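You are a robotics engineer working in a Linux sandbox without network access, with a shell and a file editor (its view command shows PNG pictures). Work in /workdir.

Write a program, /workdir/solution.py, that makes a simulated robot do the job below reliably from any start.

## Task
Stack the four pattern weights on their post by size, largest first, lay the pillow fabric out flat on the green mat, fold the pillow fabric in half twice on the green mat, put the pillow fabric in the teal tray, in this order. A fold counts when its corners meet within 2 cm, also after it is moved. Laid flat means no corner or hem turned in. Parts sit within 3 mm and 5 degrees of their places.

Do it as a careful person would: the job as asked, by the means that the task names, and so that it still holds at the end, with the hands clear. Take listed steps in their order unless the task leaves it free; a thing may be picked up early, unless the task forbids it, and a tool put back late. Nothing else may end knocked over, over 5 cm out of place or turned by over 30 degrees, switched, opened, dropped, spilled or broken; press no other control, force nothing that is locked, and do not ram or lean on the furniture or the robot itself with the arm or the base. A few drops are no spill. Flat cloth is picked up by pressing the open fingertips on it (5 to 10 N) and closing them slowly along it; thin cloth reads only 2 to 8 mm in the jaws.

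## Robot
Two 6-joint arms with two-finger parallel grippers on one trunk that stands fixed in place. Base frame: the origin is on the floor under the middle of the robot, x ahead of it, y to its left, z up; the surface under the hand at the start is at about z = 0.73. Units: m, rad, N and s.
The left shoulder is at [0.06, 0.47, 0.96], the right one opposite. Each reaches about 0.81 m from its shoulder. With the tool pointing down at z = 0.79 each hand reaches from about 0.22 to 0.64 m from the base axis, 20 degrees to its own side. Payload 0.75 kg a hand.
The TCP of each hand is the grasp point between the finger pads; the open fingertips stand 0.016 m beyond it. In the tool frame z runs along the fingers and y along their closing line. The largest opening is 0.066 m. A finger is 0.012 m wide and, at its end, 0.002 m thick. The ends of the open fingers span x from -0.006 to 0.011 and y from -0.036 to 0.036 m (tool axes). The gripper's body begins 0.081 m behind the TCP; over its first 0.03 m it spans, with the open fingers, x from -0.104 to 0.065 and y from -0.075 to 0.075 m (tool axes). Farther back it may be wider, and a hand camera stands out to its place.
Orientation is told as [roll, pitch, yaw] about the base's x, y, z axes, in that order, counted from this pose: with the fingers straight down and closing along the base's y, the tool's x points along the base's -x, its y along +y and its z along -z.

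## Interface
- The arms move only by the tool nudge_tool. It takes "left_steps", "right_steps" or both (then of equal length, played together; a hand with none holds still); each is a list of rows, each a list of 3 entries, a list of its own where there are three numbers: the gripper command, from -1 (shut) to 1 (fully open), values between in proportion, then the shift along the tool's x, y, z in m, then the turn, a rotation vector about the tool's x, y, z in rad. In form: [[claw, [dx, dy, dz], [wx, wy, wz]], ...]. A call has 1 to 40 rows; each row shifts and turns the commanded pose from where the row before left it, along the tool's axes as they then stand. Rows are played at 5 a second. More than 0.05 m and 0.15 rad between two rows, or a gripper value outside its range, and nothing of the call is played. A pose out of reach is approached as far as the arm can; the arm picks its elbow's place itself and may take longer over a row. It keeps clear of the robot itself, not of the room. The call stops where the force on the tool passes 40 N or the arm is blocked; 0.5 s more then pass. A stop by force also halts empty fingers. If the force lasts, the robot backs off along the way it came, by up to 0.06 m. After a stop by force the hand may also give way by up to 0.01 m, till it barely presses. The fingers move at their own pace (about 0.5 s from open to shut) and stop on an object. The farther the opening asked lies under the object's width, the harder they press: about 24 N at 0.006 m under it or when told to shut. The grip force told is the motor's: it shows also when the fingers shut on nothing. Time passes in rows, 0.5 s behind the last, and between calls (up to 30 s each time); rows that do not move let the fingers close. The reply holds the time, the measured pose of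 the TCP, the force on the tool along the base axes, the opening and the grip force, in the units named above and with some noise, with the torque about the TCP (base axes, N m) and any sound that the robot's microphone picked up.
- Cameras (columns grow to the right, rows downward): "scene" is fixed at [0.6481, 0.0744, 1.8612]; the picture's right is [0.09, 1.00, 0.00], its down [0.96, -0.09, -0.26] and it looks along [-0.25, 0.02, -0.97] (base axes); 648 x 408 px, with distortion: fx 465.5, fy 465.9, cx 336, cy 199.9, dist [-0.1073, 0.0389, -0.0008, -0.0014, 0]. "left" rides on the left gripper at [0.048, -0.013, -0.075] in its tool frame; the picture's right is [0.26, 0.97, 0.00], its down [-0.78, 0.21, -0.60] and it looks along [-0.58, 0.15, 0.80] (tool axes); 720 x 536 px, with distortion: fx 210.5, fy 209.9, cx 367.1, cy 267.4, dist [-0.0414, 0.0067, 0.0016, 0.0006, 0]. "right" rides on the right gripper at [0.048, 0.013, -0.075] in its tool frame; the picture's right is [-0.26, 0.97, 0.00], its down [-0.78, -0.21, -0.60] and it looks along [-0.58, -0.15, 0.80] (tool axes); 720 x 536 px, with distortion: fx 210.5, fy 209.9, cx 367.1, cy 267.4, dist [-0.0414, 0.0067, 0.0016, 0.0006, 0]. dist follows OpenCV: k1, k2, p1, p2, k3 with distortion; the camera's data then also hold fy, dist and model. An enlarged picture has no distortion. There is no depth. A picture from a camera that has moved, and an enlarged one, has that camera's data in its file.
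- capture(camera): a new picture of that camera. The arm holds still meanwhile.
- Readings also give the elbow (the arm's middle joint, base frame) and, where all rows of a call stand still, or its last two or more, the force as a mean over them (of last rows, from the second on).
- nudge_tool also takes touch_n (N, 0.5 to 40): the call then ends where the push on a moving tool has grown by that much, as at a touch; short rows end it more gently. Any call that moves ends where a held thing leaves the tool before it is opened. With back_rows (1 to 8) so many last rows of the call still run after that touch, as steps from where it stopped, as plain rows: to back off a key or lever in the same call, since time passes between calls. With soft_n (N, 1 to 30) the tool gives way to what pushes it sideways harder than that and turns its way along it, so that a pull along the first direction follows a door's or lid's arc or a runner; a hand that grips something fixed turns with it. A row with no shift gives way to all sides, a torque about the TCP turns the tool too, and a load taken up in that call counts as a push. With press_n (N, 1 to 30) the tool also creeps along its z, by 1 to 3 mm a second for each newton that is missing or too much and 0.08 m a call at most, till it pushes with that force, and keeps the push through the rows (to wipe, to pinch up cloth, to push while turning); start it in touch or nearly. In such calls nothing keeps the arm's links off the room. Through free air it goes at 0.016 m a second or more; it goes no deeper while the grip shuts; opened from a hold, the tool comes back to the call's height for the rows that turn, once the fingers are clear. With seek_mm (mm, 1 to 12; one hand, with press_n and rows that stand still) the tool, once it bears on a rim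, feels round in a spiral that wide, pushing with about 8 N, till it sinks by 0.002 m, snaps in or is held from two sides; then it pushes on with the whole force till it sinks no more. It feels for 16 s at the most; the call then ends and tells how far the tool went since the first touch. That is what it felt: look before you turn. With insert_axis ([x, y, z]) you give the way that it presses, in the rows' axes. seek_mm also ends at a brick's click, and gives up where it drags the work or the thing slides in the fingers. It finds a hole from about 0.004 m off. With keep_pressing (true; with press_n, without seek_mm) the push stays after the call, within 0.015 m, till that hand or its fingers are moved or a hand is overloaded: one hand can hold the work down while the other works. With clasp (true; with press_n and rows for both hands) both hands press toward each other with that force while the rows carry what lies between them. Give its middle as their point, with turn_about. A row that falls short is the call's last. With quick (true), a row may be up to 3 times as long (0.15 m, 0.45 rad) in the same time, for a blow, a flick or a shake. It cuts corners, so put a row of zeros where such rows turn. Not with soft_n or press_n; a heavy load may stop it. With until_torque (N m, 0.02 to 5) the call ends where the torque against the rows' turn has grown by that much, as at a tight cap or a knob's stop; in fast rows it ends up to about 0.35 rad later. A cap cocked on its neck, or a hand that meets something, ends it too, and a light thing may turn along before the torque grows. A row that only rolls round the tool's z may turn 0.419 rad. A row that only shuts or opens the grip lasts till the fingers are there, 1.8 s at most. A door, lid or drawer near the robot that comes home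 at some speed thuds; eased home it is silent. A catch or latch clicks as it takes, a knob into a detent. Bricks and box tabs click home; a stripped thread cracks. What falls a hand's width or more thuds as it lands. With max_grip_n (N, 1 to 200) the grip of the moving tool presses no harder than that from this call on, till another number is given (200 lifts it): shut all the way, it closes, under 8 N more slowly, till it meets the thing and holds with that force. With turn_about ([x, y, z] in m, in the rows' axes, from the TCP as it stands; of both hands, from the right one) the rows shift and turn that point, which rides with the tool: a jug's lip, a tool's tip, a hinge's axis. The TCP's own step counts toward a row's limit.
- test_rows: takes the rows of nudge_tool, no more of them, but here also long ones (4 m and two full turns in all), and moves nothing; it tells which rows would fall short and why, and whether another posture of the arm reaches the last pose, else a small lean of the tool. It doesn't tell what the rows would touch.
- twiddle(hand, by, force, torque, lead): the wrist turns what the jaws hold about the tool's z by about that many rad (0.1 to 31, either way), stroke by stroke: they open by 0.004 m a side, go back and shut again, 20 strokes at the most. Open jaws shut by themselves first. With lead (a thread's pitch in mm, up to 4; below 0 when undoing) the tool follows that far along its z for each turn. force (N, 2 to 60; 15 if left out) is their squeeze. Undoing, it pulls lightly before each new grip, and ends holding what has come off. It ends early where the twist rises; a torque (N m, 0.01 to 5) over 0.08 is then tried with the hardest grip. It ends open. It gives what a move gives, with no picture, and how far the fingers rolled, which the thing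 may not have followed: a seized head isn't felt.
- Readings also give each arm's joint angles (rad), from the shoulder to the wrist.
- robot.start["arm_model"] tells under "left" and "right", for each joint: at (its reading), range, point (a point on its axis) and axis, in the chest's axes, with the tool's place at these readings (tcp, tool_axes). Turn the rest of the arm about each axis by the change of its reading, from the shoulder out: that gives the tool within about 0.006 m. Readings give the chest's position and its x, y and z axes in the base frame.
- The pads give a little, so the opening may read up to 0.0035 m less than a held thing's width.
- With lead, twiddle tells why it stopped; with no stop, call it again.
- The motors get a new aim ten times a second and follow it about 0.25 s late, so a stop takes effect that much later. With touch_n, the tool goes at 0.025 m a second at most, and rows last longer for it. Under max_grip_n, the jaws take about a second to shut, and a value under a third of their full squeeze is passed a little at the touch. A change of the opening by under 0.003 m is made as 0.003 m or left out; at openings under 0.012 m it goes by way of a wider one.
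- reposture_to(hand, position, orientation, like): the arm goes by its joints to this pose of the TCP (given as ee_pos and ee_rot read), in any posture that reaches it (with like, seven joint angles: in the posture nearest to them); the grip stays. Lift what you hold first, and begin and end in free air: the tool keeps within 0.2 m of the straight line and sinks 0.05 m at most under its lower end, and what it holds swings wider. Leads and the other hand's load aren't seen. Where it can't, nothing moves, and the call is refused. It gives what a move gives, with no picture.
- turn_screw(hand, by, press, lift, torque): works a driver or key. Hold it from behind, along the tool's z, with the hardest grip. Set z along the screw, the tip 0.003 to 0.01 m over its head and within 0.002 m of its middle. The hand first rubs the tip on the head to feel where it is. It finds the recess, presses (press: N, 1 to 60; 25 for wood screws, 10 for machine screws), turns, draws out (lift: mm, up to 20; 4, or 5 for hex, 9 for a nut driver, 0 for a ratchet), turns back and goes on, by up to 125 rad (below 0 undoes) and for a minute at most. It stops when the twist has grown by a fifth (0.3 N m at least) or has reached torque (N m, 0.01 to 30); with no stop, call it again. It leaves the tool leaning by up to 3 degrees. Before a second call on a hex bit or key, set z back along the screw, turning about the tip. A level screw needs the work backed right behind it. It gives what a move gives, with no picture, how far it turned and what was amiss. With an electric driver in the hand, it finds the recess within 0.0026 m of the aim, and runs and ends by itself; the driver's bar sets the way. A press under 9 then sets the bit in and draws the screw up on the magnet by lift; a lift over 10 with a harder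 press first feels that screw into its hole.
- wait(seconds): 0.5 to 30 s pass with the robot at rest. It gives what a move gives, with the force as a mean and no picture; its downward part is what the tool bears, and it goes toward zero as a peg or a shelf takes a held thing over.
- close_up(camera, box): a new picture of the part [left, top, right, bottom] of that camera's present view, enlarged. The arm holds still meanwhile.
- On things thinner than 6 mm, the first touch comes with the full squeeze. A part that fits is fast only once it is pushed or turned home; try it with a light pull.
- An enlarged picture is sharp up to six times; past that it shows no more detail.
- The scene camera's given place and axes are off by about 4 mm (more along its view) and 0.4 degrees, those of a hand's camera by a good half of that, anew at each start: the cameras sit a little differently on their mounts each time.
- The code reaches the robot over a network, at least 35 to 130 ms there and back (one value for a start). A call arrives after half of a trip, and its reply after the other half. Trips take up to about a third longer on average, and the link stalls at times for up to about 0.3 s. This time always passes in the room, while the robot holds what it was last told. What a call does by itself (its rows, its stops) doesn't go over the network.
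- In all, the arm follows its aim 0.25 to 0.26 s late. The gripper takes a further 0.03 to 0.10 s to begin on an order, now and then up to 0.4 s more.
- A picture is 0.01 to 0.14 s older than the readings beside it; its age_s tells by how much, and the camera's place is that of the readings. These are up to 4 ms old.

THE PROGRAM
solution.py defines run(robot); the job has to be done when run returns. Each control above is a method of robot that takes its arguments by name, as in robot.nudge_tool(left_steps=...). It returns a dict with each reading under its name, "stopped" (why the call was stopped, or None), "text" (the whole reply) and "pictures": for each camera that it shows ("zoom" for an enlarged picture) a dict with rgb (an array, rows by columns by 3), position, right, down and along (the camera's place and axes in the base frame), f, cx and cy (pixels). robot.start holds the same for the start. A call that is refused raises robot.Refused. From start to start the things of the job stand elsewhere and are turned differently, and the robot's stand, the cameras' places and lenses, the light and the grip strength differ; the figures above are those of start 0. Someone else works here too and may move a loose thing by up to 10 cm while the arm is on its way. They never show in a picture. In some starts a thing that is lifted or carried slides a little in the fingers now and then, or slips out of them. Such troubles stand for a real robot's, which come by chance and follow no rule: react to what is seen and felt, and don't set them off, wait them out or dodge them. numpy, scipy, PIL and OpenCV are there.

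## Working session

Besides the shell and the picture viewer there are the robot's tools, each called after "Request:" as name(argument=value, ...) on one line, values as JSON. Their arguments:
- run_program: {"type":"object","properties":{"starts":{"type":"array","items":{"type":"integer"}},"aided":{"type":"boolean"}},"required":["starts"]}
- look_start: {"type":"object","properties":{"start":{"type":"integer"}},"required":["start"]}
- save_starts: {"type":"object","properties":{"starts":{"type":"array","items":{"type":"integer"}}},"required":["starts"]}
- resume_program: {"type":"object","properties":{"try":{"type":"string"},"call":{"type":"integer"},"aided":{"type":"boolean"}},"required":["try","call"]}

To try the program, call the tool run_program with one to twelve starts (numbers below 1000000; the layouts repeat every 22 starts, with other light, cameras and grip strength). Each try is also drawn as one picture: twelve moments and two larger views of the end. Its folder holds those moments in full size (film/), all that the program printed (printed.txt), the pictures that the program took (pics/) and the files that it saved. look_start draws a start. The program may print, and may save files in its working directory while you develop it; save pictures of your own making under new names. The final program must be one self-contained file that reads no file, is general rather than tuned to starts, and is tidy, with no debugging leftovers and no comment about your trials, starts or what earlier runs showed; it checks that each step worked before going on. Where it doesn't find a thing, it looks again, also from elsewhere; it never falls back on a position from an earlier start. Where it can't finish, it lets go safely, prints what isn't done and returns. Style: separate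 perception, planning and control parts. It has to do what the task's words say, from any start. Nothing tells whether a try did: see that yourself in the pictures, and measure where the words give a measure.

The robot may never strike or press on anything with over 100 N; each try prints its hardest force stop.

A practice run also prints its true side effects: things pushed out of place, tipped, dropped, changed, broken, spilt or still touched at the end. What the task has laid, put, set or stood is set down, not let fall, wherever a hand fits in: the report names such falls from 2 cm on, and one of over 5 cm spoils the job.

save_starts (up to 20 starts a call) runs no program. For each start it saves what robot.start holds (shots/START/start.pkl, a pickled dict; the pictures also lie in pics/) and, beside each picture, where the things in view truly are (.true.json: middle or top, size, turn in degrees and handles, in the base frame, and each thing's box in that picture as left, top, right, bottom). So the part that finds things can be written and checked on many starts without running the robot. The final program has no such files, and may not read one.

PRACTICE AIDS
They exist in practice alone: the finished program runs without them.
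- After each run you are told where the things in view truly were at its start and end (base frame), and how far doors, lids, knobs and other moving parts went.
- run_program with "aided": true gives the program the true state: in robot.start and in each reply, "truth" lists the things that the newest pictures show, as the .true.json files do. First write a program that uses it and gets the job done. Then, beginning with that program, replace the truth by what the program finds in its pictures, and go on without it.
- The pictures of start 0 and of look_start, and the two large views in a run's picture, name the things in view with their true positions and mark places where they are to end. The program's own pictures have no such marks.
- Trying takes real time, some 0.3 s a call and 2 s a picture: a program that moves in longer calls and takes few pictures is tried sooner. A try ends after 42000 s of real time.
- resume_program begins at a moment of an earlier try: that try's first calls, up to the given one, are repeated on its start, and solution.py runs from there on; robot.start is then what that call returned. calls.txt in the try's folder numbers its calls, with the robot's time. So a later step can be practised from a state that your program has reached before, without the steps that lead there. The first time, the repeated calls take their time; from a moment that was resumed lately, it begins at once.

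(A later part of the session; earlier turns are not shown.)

View /workdir/runs/133_start24/film.png

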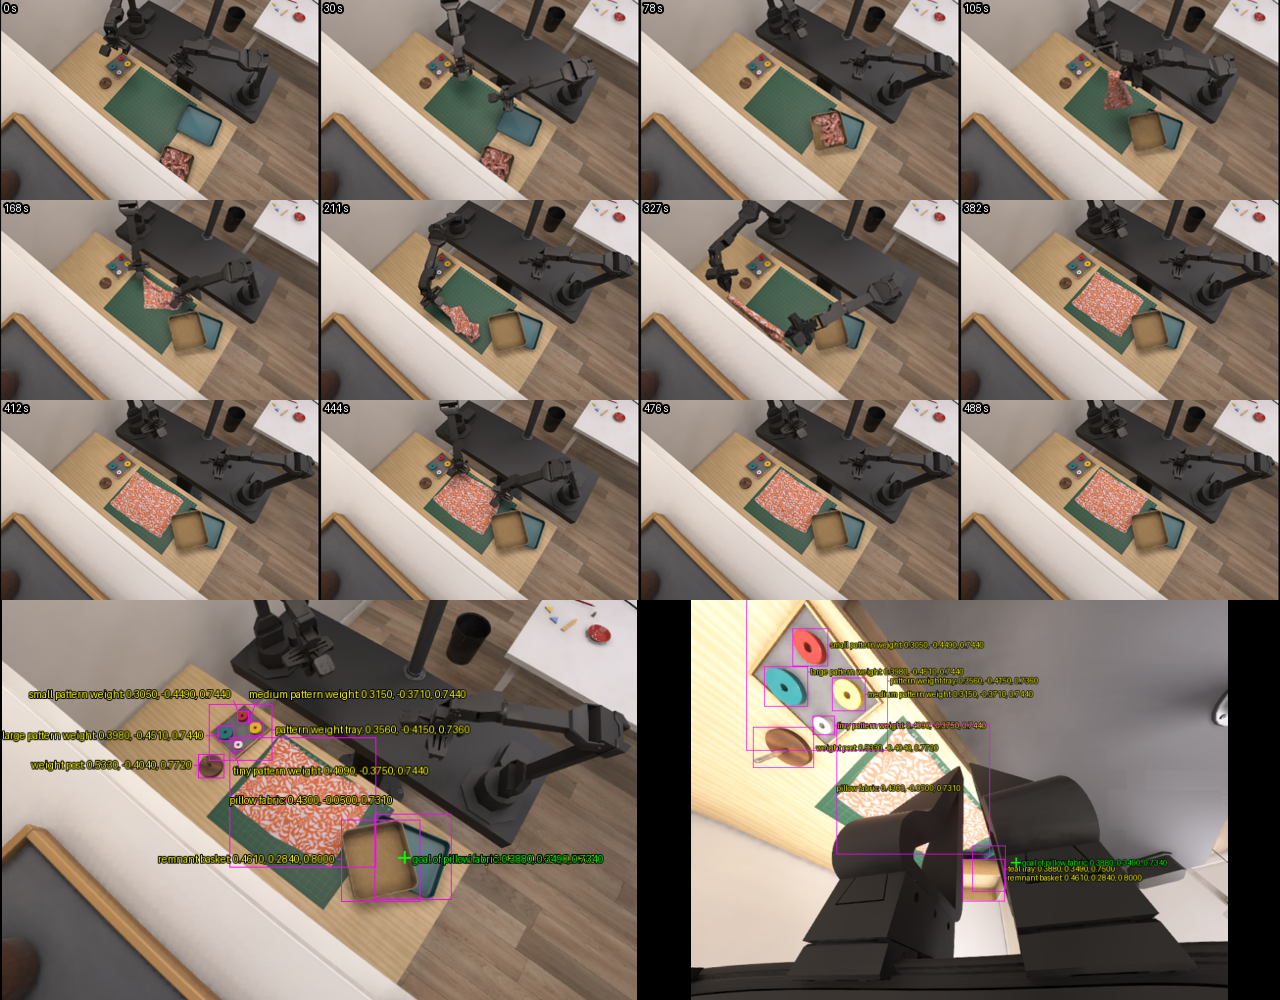

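```bash
cd /workdir && sed -n '/^\[3[0-9] /,/^\[72 /p' runs/133_start24/log.txt | cut -c1-220 | head -80; ls runs/133_start24 runs/133_start24/pics | head -80
```

```text
[30 27s 66r] lag left [ -0.5563  -3.9526 -10.3664 -16.3084  21.4207  18.1486] [-3. 10. -8.  2. -3. -4.] [ 0.6318  0.4745  1.9549  0.165   0.2438 -0.9567]
[30 27s 66r] lag right [  4.6017   5.2204 -13.4627 -26.1914  14.2906  34.8601] [-3. 10. -8.  2. -3. -4.] [ 0.7154  0.4937  1.9277 -0.0732  0.2122 -0.6942]
[31 27s 68r] left (array([-0.2,  0.3, -0.1]), array([-0.07,  0.  , -0.02]))
[32 27s 71r] right (array([-0.2, -0.3,  0.1]), array([-0.12,  0.08,  0.01]))
[33 30s 73r] lag left [-0.9967  6.159  -0.038   0.5327  3.4353 -3.9518] [  3. -10.  -8.   2.   3.   4.] [0.7437 0.2953 1.7692 0.095  1.007  0.0049]
[33 30s 73r] lag right [  1.3521  14.9467 -14.3894  -5.2829  10.5781   2.1203] [  3. -10.  -8.   2.   3.   4.] [ 0.8244  0.3252  1.7316 -0.0196  0.9756  0.148 ]
[34 30s 74r] left (array([ 0.2, -0.1,  0.2]), array([0.02, 0.01, 0.11]))
[35 30s 77r] right (array([-0.2,  0.1,  0.1]), array([ 0.03, -0.02, -0.05]))
[37 32s 81r] post [ 0.5338 -0.4086] 0.8 ('off', [0.8, 2.4], 0.772)
[37 32s 82r] teal tray [0.3844 0.3117] 0.77 ('off', [1.4, -2.3], 0.75)
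[37 32s 82r] basket [0.6171 0.3256] 0.47 ('off', [-80.9, -7.4], 0.76)
[37 32s 84r] weight tray [ 0.3546 -0.4257] 0.74 ('off', [-1.4, -3.7], 0.736)
[39 32s 89r]    fabric [[0.748, 0.454, 0.745], [0.583, 0.402, 0.739], [0.628, 0.234, 0.739], [0.82, 0.296, 0.747]] open 0.27 top 0.794 {}
[39 32s 89r]    seen 0.0239 Rectangle(middle=array([0.6557, 0.3317]), size=array([0.1603, 0.1971]), yaw=np.float64(0.06616073202970278))
[42 43s 103r]    left [0.6056 0.276  0.7641] err [-1.1  2.4 -3.4] [ 0.2  0.4 -0. ] F [1.9, -0.2, 1.3] o 0.0499 q [ 0.26  1.03  0.83  0.21  1.29 -1.25]
[44 50s 152r] PINCHED left 0.0078
[50 61s 238r] NOTE tip [175,112,-22,109]None
[51 64s 261r] NOTE MISHAP no corner of the fabric hangs free
[55 73s 338r]    >> nudge_tool ['stopped in row 1 (left hand): the force on the tool passed its limit at 87 N (the readings are from after the stop); the commanded pose is now the measured one']
[55 73s 338r] STOP stopped in row 1 (left hand): the force on the tool passed its limit at 87 N (the readings are from after the stop); the commanded pose is now the measured one
[60 78s 357r] post [ 0.5338 -0.4086] 0.79 ('off', [0.8, 2.4], 0.772)
[60 78s 357r] teal tray [0.4673 0.2876] 0.57 ('off', [75.3, -52.4], 0.75)
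[60 78s 358r] basket [0.6143 0.4266] 0.4 ('off', [146.3, 151.6], 0.8)
[60 78s 358r] weight tray [ 0.3545 -0.4257] 0.74 ('off', [-1.5, -3.7], 0.736)
[62 78s 362r]    fabric [[0.439, 0.391, 0.788], [0.336, 0.279, 0.781], [0.475, 0.177, 0.775], [0.553, 0.325, 0.775]] open 0.21 top 0.835 {}
[62 78s 362r]    seen 0.0343 Rectangle(middle=array([0.4427, 0.2812]), size=array([0.1894, 0.2264]), yaw=np.float64(-0.7523394126799132))
[64 86s 371r] closer [13.  4.  0.] 0.0
[65 88s 379r]    >> nudge_tool ['stopped in row 3 (left hand): the force on the tool passed its limit at 77 N (the readings are from after the stop); the commanded pose is now the measured one']
[65 88s 379r] STOP stopped in row 3 (left hand): the force on the tool passed its limit at 77 N (the readings are from after the stop); the commanded pose is now the measured one
[67 90s 403r]    >> nudge_tool ['stopped in row 4 (left hand): the force on the tool passed its limit at 46 N (the readings are from after the stop); the commanded pose is now the measured one']
[67 90s 403r] STOP stopped in row 4 (left hand): the force on the tool passed its limit at 46 N (the readings are from after the stop); the commanded pose is now the measured one
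[70 94s 447r] PINCHED left 0.0046
[82 110s 583r] NOTE tip [300,170,45,202][4,-4,1]
[82 110s 583r] NOTE -81
[91 120s 661r] NOTE tip [334,187,57,234][-1,11,-2]
[91 120s 661r] NOTE 30
[95 125s 695r] PINCHED right 0.0014
[98 134s 768r]    fabric [[0.302, -0.209, 1.128], [0.319, -0.037, 1.076], [0.324, 0.074, 1.116], [0.352, -0.003, 0.925]] open 0.16 top 1.16 {}
[99 138s 806r]    fabric [[0.606, -0.211, 0.817], [0.633, -0.033, 0.764], [0.635, 0.075, 0.81], [0.62, -0.053, 0.732]] open 0.18 top 0.846 {}
[105 145s 851r]    fabric [[0.61, -0.212, 0.817], [0.674, -0.038, 0.74], [0.612, 0.039, 0.762], [0.616, -0.068, 0.732]] open 0.22 top 0.845 {}
[105 145s 851r]    seen 0.0296 Rectangle(middle=array([ 0.6057, -0.0537]), size=array([0.1373, 0.3819]), yaw=np.float64(-0.06461374752555699))
[105 145s 851r] NOTE l2:546 r0:31 c2:105
[107 149s 868r] closer [9. 3. 0.] 0.18
[109 152s 882r]    left [0.6014 0.1025 0.7345] err [ 3.4 -2.6  8.4] [-0.3 -0.6 -0.2] F [-7.9, 4.2, 12.5] o 0.0464 q [0.57 1.07 0.89 0.01 0.8  0.21]
[110 152s 892r]    left [0.6014 0.1024 0.7345] err [ 3.3 -2.7  6.6] [-0.4 -0.7 -0.3] F [5.1, -2.7, 9.1] o 0.0464 q [0.57 1.07 0.89 0.01 0.79 0.21]
[112 156s 924r] PINCHED left 0.0058
[115 162s 973r]    fabric [[0.649, -0.245, 1.052], [0.688, -0.054, 1.079], [0.665, 0.055, 1.076], [0.751, -0.068, 0.881]] open 0.18 top 1.103 {}
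[116 168s 1016r]    fabric [[0.297, -0.255, 0.762], [0.372, -0.042, 0.739], [0.325, 0.062, 0.755], [0.508, -0.051, 0.732]] open 0.34 top 0.79 {}
[118 168s 1023r]    fabric [[0.297, -0.255, 0.762], [0.372, -0.042, 0.739], [0.325, 0.062, 0.755], [0.508, -0.051, 0.732]] open 0.34 top 0.79 {}
[118 168s 1023r]    seen 0.0405 Rectangle(middle=array([ 0.3959, -0.0392]), size=array([0.2172, 0.3702]), yaw=np.float64(0.1183883461907074))
[118 168s 1023r] NOTE dis 243 c3:2 c2:95
[132 188s 1154r] NOTE tip [347,141,21,273][3,1,3]
[132 188s 1154r] NOTE -18
[136 192s 1180r] PINCHED right 0.0014
[139 200s 1243r]    fabric [[0.301, -0.21, 1.137], [0.313, -0.035, 1.103], [0.276, 0.081, 1.111], [0.351, -0.033, 0.908]] open 0.18 top 1.164 {}
[140 204s 1278r]    fabric [[0.607, -0.21, 0.83], [0.623, -0.032, 0.792], [0.588, 0.086, 0.796], [0.589, -0.08, 0.732]] open 0.22 top 0.855 {}
[146 211s 1318r]    fabric [[0.608, -0.21, 0.83], [0.625, -0.042, 0.771], [0.573, 0.066, 0.751], [0.591, -0.088, 0.731]] open 0.24 top 0.846 {}
[146 211s 1318r]    seen 0.0326 Rectangle(middle=array([ 0.5941, -0.0357]), size=array([0.1483, 0.3628]), yaw=np.float64(-0.12889140412154595))
[146 211s 1319r] NOTE l2:507 r0:25 c2:49
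[148 215s 1341r] closer [ 0. -1.  0.] 0.22
[150 218s 1360r]    left [0.5735 0.0769 0.7336] err [ 1.3 -6.7  7.2] [-0.2 -0.9 -0.6] F [-0.3, -0.4, 12.5] o 0.0458 q [ 0.67  1.06  0.91 -0.16  0.83  0.62]
[152 222s 1385r] PINCHED left 0.0084
[155 228s 1424r]    fabric [[0.65, -0.256, 1.061], [0.618, 0.015, 0.986], [0.657, 0.12, 1.08], [0.68, -0.159, 0.812]] open 0.2 top 1.093 {}
[156 233s 1454r]    fabric [[0.3, -0.252, 0.771], [0.357, -0.018, 0.731], [0.32, 0.117, 0.765], [0.581, -0.159, 0.732]] open 0.43 top 0.783 {}
[158 233s 1458r]    fabric [[0.3, -0.252, 0.771], [0.357, -0.018, 0.731], [0.32, 0.117, 0.765], [0.581, -0.159, 0.732]] open 0.43 top 0.783 {}
[158 233s 1458r]    seen 0.0556 Rectangle(middle=array([ 0.4467, -0.0559]), size=array([0.2688, 0.3813]), yaw=np.float64(-0.018421884208405116))
[158 233s 1458r] NOTE dis 275 c3:4 c1:161
[172 254s 1562r] NOTE tip [474,189,-10,397][3,-1,1]
[172 254s 1562r] NOTE -34
[181 262s 1607r] NOTE tip [475,179,-16,404][1,-5,1]
[181 262s 1607r] NOTE -61
[190 272s 1653r] NOTE tip [477,198,-7,409][1,2,2]
[190 272s 1653r] NOTE -43
[199 283s 1711r] NOTE tip [466,195,3,389][-2,-1,1]
[199 283s 1711r] NOTE -49
[203 289s 1743r] PINCHED right 0.0014
[206 298s 1800r]    fabric [[0.302, -0.272, 1.139], [0.321, 0.094, 0.936], [0.292, 0.184, 1.122], [0.355, -0.13, 0.887]] open 0.23 top 1.15 {}
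[207 302s 1822r]    fabric [[0.61, -0.272, 0.83], [0.45, 0.106, 0.731], [0.601, 0.187, 0.811], [0.457, -0.112, 0.734]] open 0.44 top 0.838 {}
[213 308s 1864r]    fabric [[0.61, -0.272, 0.83], [0.449, 0.096, 0.731], [0.643, 0.176, 0.755], [0.452, -0.112, 0.734]] open 0.48 top 0.836 {}
[213 308s 1864r]    seen 0.0656 Rectangle(middle=array([ 0.547, -0.035]), size=array([0.2164, 0.4806]), yaw=np.float64(-0.10553494872933303))
runs/133_start24:
calls.txt
film
film.png
log.txt
pics
printed.txt
solution.py
state.pkl
views.pkl

runs/133_start24/pics:
000_left.json
000_left.png
000_right.json
000_right.png
000_scene.json
000_scene.png
004_scene.json
004_scene.png
005_zoom.json
005_zoom.png
007_left.json
007_left.png
008_right.json
008_right.png
011_left.json
011_left.png
012_right.json
012_right.png
014_left.json
014_left.png
015_right.json
015_right.png
018_left.json
018_left.png
019_right.json
019_right.png
021_left.json
021_left.png
022_right.json
022_right.png
025_left.json
025_left.png
026_right.json
026_right.png
028_left.json
028_left.png
029_right.json
029_right.png
031_left.json
031_left.png
032_right.json
032_right.png
035_left.json
035_left.png
036_right.json
036_right.png
038_left.json
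038_left.png
039_right.json
039_right.png
042_scene.json
042_scene.png
043_scene.json
043_scene.png
044_zoom.json
044_zoom.png
049_left.json
049_left.png
053_left.json
053_left.png
058_right.json
058_right.png
071_scene.json
071_scene.png
072_scene.json
072_scene.png
073_zoom.json
073_zoom.png
```

```bash
cd /workdir && cat src/60_calib.py src/65_weights.py src/38_weight_plan.py; cat ld.py; python3 -c "
import cv2
a=cv2.imread('runs/133_start24/pics/042_scene.png'); cv2.imwrite('tmp/a.png',cv2.resize(a,None,fx=2.5,fy=2.5,interpolation=cv2.INTER_CUBIC))"
```

```text
# ============================================================================= job

def park(rig, hands=HANDS):
    """Take the hands up and to the sides, out of the scene camera's view of the table."""
    for _ in range(3):
        paths = {}
        for hand in hands:
            arm, now = rig.arms[hand], rig.goal(hand)
            facing = heading(-SIDE[hand] * 1.2)
            end = Pose(above(arm.shoulder[:2] + 0.27 * facing, 0.27), hand_axes(facing))
            halfway = blend(now, end, 0.3)
            if rig.aim[hand][4] < 0:
                rig.move({hand: Pose(np.maximum(now.point, above(now.point, 0.16)), now.axes)})
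                rig.swing(hand, end)
                halfway = end
            paths[hand] = [Pose(np.r_[halfway.point[:2], max(halfway.point[2], TABLE_Z + 0.18)], halfway.axes), end]
        if rig.move(paths, speed=0.23):
            return
    raise StepFailed("an arm is held up")


def calibrate(rig):
    """Find the mat, and correct the scene camera and both arms against its grid."""
    park(rig)
    where(rig)  #dev
    mat = find_mat(rig.scene_view())
    if mat is None:
        raise StepFailed("the green mat is not to be seen")
    for _ in range(3):
        view = rig.scene_view(above(mat.grown(0.02).corners))
        pose = camera_pose_on_mat(view, mat)
        if pose is not None:
            pose = match_mat_outline(view, mat, pose)
            log('scene', mat, pose.point - rig.scene.pose.point, np.degrees(turn_vector(pose.axes @ rig.scene.pose.axes.T)))  #dev
            rig.scene.pose = pose
            break
    # Forward and sideways place, height, the hand's turn away from the arm's line, and its lean.
    stations = [(0.42, 0.16, 0.26, 0.2, 0.2), (0.35, 0.13, 0.06, 0.7, 0.0), (0.45, 0.13, 0.05, 1.3, 0.3),
                (0.55, 0.15, 0.10, 0.6, 0.6), (0.58, 0.24, 0.13, -0.3, 0.25), (0.50, 0.34, 0.14, -1.1, 0.0),
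                (0.36, 0.34, 0.13, -1.0, 0.0), (0.33, 0.20, 0.10, -0.4, 0.3), (0.44, 0.16, 0.05, -0.9, 0.5),
                (0.36, 0.16, 0.14, 0.0, 0.1)]
    for x, y, height, twist, lean in stations:
        goals = {}
        for hand, arm in rig.arms.items():
            place = np.array([x, SIDE[hand] * y])
            outward = arm.outward(place)
            facing = heading(bearing(outward) + SIDE[hand] * twist)
            goals[hand] = Pose(above(place, height), hand_axes(facing, lean, outward))
        rig.move(goals, rest=1)
        for h in HANDS: log('lag', h, 1000 * (rig.angles(h) - rig.aim[h]), 1000 * rig.lead[h], rig.aim[h])  #dev
        for hand, arm in rig.arms.items():
            view = rig.hand_view(hand)
            pose = camera_pose_on_mat(view, mat, far_off=not arm.sightings)
            log(hand, pose and ((1000 * (pose.point - view.pose.point)).round(1), np.degrees(turn_vector(pose.axes @ view.pose.axes.T)).round(2)))  #dev
            if pose is not None:
                arm.calibrate(rig.angles(hand), pose)
    if min(len(arm.sightings) for arm in rig.arms.values()) < 4:
        raise StepFailed("the hands' cameras cannot make out the mat's grid")
    KEEP['mat'] = tuple(mat); KEEP['off'] = np.r_[mat.middle - Spy.truth['green mat']['top'][:2], 0] if Spy.truth else np.zeros(3)  #dev
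    return mat


def survey(rig, table):
    """Find the post, the trays and the basket, or see where they have got to."""
    for _ in range(3):
        view = rig.scene_view()
        table.see_post(view)
        guesses = {name: (vessel.outline.middle, 0.12) for name, vessel in table.vessels.items()}
        if len(guesses) < len(VESSELS):
            fabric = fabric_extent(view)
            guesses = {"teal tray": (teal_patch(view), 0.08), "basket": (fabric and fabric.middle, 0.08),
                       "weight tray": (table.post, 0.35)}
        for name, (near, spread) in guesses.items():
            if near is not None:
                table.see_vessel(view, name, near, spread)
        if table.post is not None and len(table.vessels) == len(VESSELS):
            return
    raise StepFailed("the post, the trays and the basket are not all to be seen")


def seek_weight(rig, table, diameter):
    """Find a weight with the scene camera: first in its tray, then in ever wider rings around it."""
    park(rig, ["right"])
    survey(rig, table)
    tray = table.vessels["weight tray"].outline
    for near in [tray.middle] + [tray.middle + radius * heading(angle) for radius in (0.2, 0.4)
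                                 for angle in np.arange(-1.6, 1.7, 0.16 / radius)]:
        view = rig.scene_view(above(Rectangle(near, np.full(2, 0.3), 0.0).corners))
        if diameter in [size for size in WEIGHT_DIAMETERS if size <= diameter and table.see_weight(view, size, near, 0.14)]:
            return
    raise StepFailed("a pattern weight is not to be seen")


def take_weight(rig, table, diameter):
    """Grip a weight after a close look at it; tells the pose of the grip, or None if there was none."""
    arm, opening = rig.arms["right"], min(diameter + 0.014, FULL_OPENING)
    for _ in range(3):
        expected, pose = table.weights[diameter], plan_weight_grasp(arm, table, diameter, opening)
        travel(rig, {"right": pose}, opening)
        rig.move({"right": raised(pose, 0.075)}, rest=1)
        view = rig.hand_view("right")
        if not table.see_weight(view, diameter, expected, 0.12):
            return None
        if length(table.weights[diameter] - expected) < 0.012:
            break
    pose = plan_weight_grasp(arm, table, diameter, opening)
    rig.steer("right", raised(pose, 0.02), 0.15)
    where(rig, 'right')  #dev
    rig.steer("right", pose)
    where(rig, 'right'); log('grasp', pose.point)  #dev
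    rig.set_jaws({"right": 0.0})
    where(rig, 'right')  #dev
    rig.move({"right": raised(pose, 0.02)}, speed=0.05)
    if abs(rig.opening("right") - diameter + 0.001) > 0.004:
        let_go(rig, ["right"], opening)
        return None
    return pose


def sight_post(rig, table, diameter):
    """From beside the post, see where it stands and how the weight sits in the hand.

    Tells the way from the weight's hole to the fingertips; None if either is not to be seen."""
    arm = rig.arms["right"]
    for _ in range(3):
        aside = leftward(arm.outward(table.post))
        aside *= np.copysign(0.105, (rig.goal("right").point[:2] - table.post) @ aside)
        travel(rig, {"right": Pose(above(table.post + aside), plan_threading(arm, table.post))}, rest=1)
        view, tip = rig.hand_view("right"), rig.tip("right").point
        hole, score = max((find_weight(view, diameter, tip, 0.02, tip[2] - TABLE_Z - under, 0.0003)
                           for under in WEIGHT_UNDER_TIPS + np.arange(-0.002, 0.0071, 0.001)), key=lambda fit: fit[1])
        log('hole', hole - tip[:2], score, off_truth(diameter, hole), [round(find_weight(view, diameter, tip, 0.02, tip[2] - TABLE_Z - u, 0.0003)[1], 2) for u in np.arange(0.001, 0.009, 0.001)], tip[2])  #dev
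        if not rig.holds("right") or score < 0.4:
            return None
        expected, seen = table.post, find_post(view, table.post, 0.13)
        if seen is None:
            park(rig, ["right"])
            survey(rig, table)
            continue
        table.post = seen
        if length(seen - expected) < 0.012:
            return tip[:2] - hole
    return None


def thread_weight(rig, table, diameter, seat):
    """Slide the held weight down the post to its seat; False if it does not go on."""
    offset = sight_post(rig, table, diameter)
    if offset is None:
        return False
    pose = Pose(above(table.post + offset, WEIGHT_UNDER_TIPS), rig.goal("right").axes)

    def lower_to(height, speed=0.05):
        rig.steer("right", raised(pose, height), speed)
        log('lower', (1000 * (rig.tip('right').point - raised(pose, height).point)).round(1), rig.reading['right_wrist_force'])  #dev
        return rig.holds("right") and rig.tip("right").point[2] - raised(pose, height).point[2] < 0.0035

    lower_to(POST_HEIGHT + 0.022, 0.15)
    for gap in (0.013, 0.007, 0.003):
        lower_to(POST_HEIGHT + gap)
    if not all(lower_to(height) for height in np.linspace(POST_HEIGHT - 0.006, seat + 0.001, 4)):
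        return False
    seen = find_post(rig.hand_view("right"), table.post, 0.02, least_score=0.2)
    return seen is not None and length(seen - table.post) < 0.008


def is_stacked(rig, table, diameter, seat):
    """Look down on the post for a weight at its seat."""
    travel(rig, {"right": Pose(above(table.post), plan_threading(rig.arms["right"], table.post))}, FULL_OPENING, rest=1)
    view = rig.hand_view("right")
    post = find_post(view, table.post, 0.13)
    if post is None:
        return False
    table.post = post
    middle, score = find_disc(view, post, 0.01, [diameter], seat + WEIGHT_THICKNESS, 0.0005)
    log('NOTE', f'stack {1000 * length(middle - post):.1f} {score:.2f}')  #dev
    return score > 0.5 and length(middle - post) < 0.003


def stack_weight(rig, table, diameter, seat):
    opening = min(diameter + 0.012, FULL_OPENING)
    for attempt in range(6):
        if attempt or diameter not in table.weights:
            seek_weight(rig, table, diameter)
        grasp = take_weight(rig, table, diameter)
        if grasp is None:
            continue
        if not thread_weight(rig, table, diameter, seat) and rig.holds("right"):
            log('NOTE back')  #dev
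            travel(rig, {"right": grasp})
            rig.move({"right": raised(grasp, 0.002)}, speed=0.1)
        let_go(rig, ["right"], opening)
        if is_stacked(rig, table, diameter, seat):
            return
    raise StepFailed("a pattern weight does not go on the post")


def stack_weights(rig, table):
    for level, diameter in enumerate(WEIGHT_DIAMETERS):
        stack_weight(rig, table, diameter, POST_BASE_HEIGHT + level * WEIGHT_THICKNESS)


def plan_threading(arm, post):
    """The hand's axes for sliding a weight down the post."""
    pose, cost = hand_pose(arm, above(post + 0.015 * arm.outward(post), POST_BASE_HEIGHT), level=True)
    if cost > 10:
        raise StepFailed("the post is out of reach")
    return pose.axes


def plan_weight_grasp(arm, table, diameter, opening):
    """The pose that takes a weight, leaning as it will at the post, with the fingers clear of its neighbours."""
    place = table.weights[diameter]
    point = above(place, table.floor_at(place) + WEIGHT_UNDER_TIPS)
    at_post = plan_threading(arm, table.post)
    fingers = np.array([(x, side * (opening / 2 + 0.006), 0) for x in (-0.009, 0, 0.009) for side in (-1, 1)])
    inside = table.vessels.get(table.vessel_at(place))

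    def cost(twist):
        axes = turn(twist * UP) @ at_post
        gaps = [length((point + fingers @ axes.T)[:, :2] - middle).min() - other / 2
                for other, middle in table.weights.items() if other < diameter]
        gaps.append(clearance(table.obstacles, point + hand_shape(opening) @ axes.T, inside).min())
        return 0.001 * abs(twist) - min(0.008, *gaps) + max(arm.overreach(point, axes), 0)

    return Pose(point, turn(min(np.arange(-1.7, 1.7, 0.1), key=cost) * UP) @ at_post)


import os; os.environ['OMP_NUM_THREADS']='1'
import pickle, glob, json, sys, time
from core import *
from PIL import Image
np.set_printoptions(precision=4,suppress=True,linewidth=220)
def views(run):
    out=[]
    for d in pickle.load(open(f'/workdir/runs/{run}/views.pkl','rb')):
        v=View.__new__(View); v.__dict__.update(d); v.rgb=cv2.imdecode(d['png'],1); v.pose=Pose(*d['pose']); v.tips={h:Pose(*p) for h,p in d['tips'].items()}; v.run=run; out.append(v)
    return out
def state(run): return pickle.load(open(f'/workdir/runs/{run}/state.pkl','rb'))
def runs(pat): return sorted([os.path.basename(r) for r in glob.glob('/workdir/runs/'+pat) if os.path.exists(r+'/views.pkl')],key=lambda r:(r.split('_')[0],int(r.split('start')[1].split('_')[0])))
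def start(i): return pickle.load(open(f'/workdir/shots/{i}/start.pkl','rb'))
def sheet(ims,cols,w=None,out='/workdir/tmp/a.png',labels=None):
    ims=[np.uint8(i*255) if i.dtype==bool else i for i in ims]
    ims=[np.ascontiguousarray(np.dstack([i]*3) if i.ndim==2 else i) for i in ims]
    if w: ims=[cv2.resize(i,(w,int(i.shape[0]*w/i.shape[1])),interpolation=cv2.INTER_AREA if w<i.shape[1] else cv2.INTER_CUBIC) for i in ims]
    H=max(i.shape[0] for i in ims); W=max(i.shape[1] for i in ims); M=np.zeros((H*((len(ims)+cols-1)//cols),W*cols,3),np.uint8)
    for k,i in enumerate(ims):
        i=i.copy()
        if labels:
            for c,t in (((0,0,0),3),((255,255,0),1)): cv2.putText(i,str(labels[k]),(3,14),0,0.45,c,t,cv2.LINE_AA)
        M[H*(k//cols):H*(k//cols)+i.shape[0],W*(k%cols):W*(k%cols)+i.shape[1]]=i
    Image.fromarray(M).save(out)
def truth(i):
    T=json.load(open(glob.glob(f'/workdir/shots/{i}/pics/*scene*true.json')[0])); T=[v for v in T.values() if isinstance(v,list)][0]
    return {t['name']:t for t in T}
def rig0(i):
    class R: pass
    r=R(); r.start=start(i); return Rig(r)
```

View /workdir/tmp/a.png

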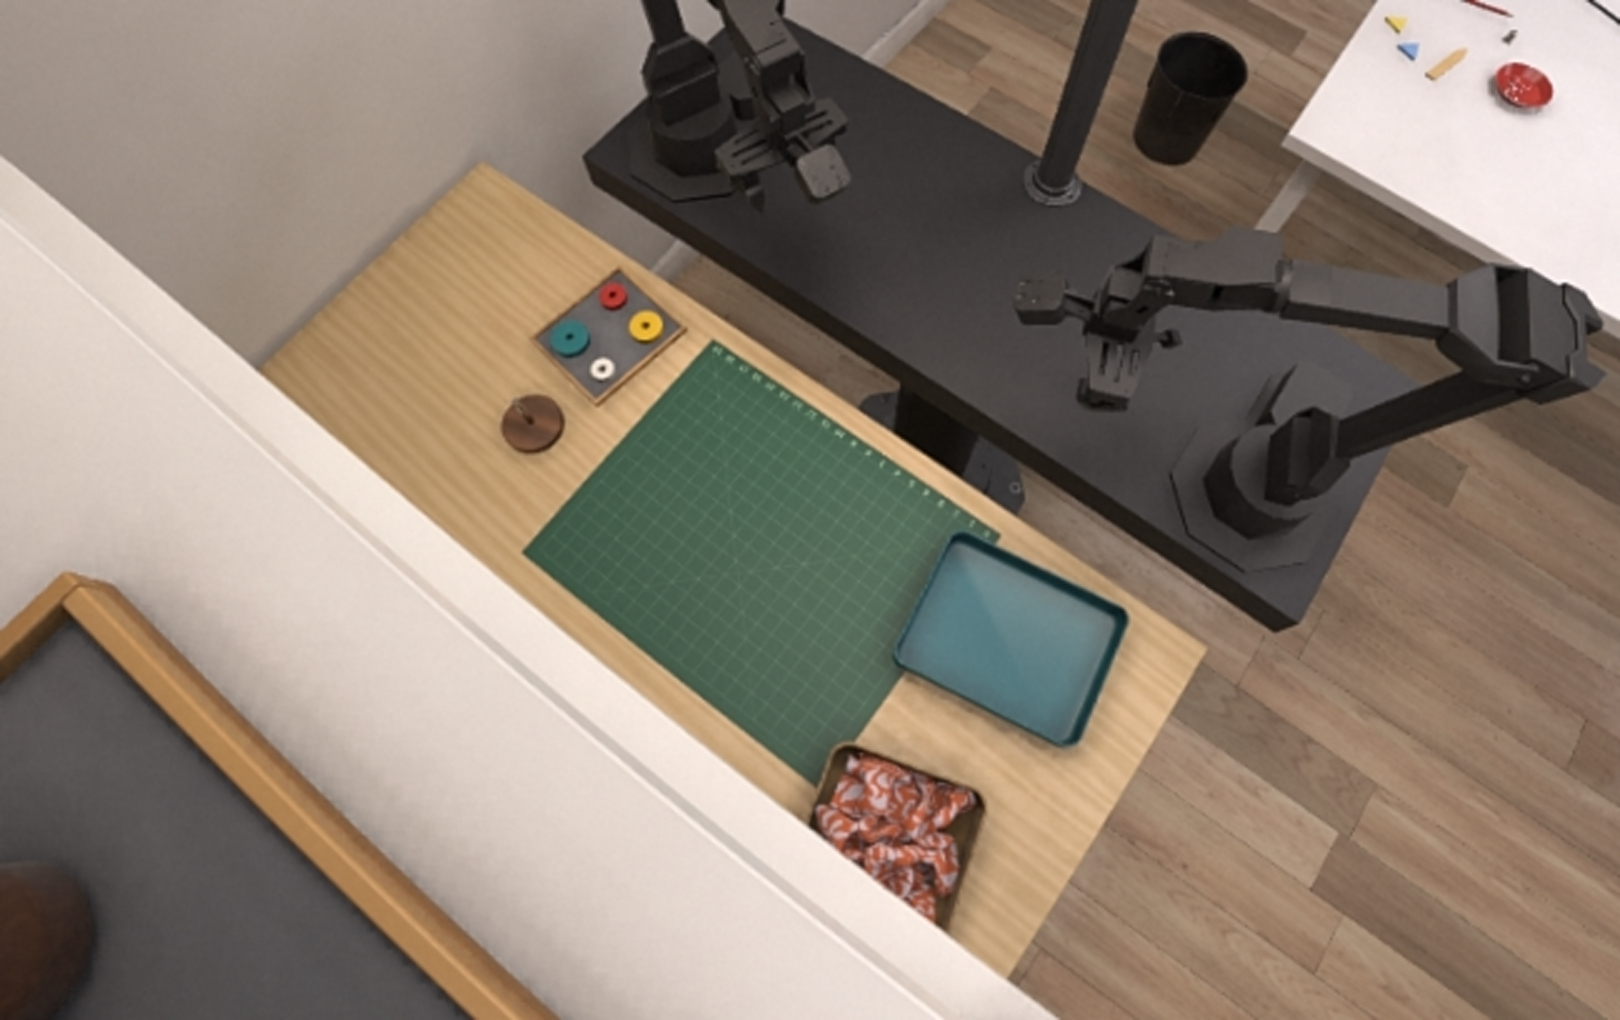

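Request:
save_starts(starts=[100,101,102,103,104,105,106,107,108,109,110,111,112,113,114,115,116,117,118,119])

```text
shots/100: start.pkl, pics/000_scene.true.json, pics/000_right.true.json, pics/000_left.true.json
shots/101: start.pkl, pics/000_scene.true.json, pics/000_right.true.json, pics/000_left.true.json
shots/102: start.pkl, pics/000_scene.true.json, pics/000_right.true.json, pics/000_left.true.json
shots/103: start.pkl, pics/000_scene.true.json, pics/000_right.true.json, pics/000_left.true.json
shots/104: start.pkl, pics/000_scene.true.json, pics/000_right.true.json, pics/000_left.true.json
shots/105: start.pkl, pics/000_scene.true.json, pics/000_right.true.json, pics/000_left.true.json
shots/106: start.pkl, pics/000_scene.true.json, pics/000_right.true.json, pics/000_left.true.json
shots/107: start.pkl, pics/000_scene.true.json, pics/000_right.true.json, pics/000_left.true.json
shots/108: start.pkl, pics/000_scene.true.json, pics/000_right.true.json, pics/000_left.true.json
shots/109: start.pkl, pics/000_scene.true.json, pics/000_right.true.json, pics/000_left.true.json
shots/110: start.pkl, pics/000_scene.true.json, pics/000_right.true.json, pics/000_left.true.json
shots/111: start.pkl, pics/000_scene.true.json, pics/000_right.true.json, pics/000_left.true.json
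shots/112: start.pkl, pics/000_scene.true.json, pics/000_right.true.json, pics/000_left.true.json
shots/113: start.pkl, pics/000_scene.true.json, pics/000_right.true.json, pics/000_left.true.json
shots/114: start.pkl, pics/000_scene.true.json, pics/000_right.true.json, pics/000_left.true.json
shots/115: start.pkl, pics/000_scene.true.json, pics/000_right.true.json, pics/000_left.true.json
shots/116: start.pkl, pics/000_scene.true.json, pics/000_right.true.json, pics/000_left.true.json
shots/117: start.pkl, pics/000_scene.true.json, pics/000_right.true.json, pics/000_left.true.json
shots/118: start.pkl, pics/000_scene.true.json, pics/000_right.true.json, pics/000_left.true.json
shots/119: start.pkl, pics/000_scene.true.json, pics/000_right.true.json, pics/000_left.true.json
```

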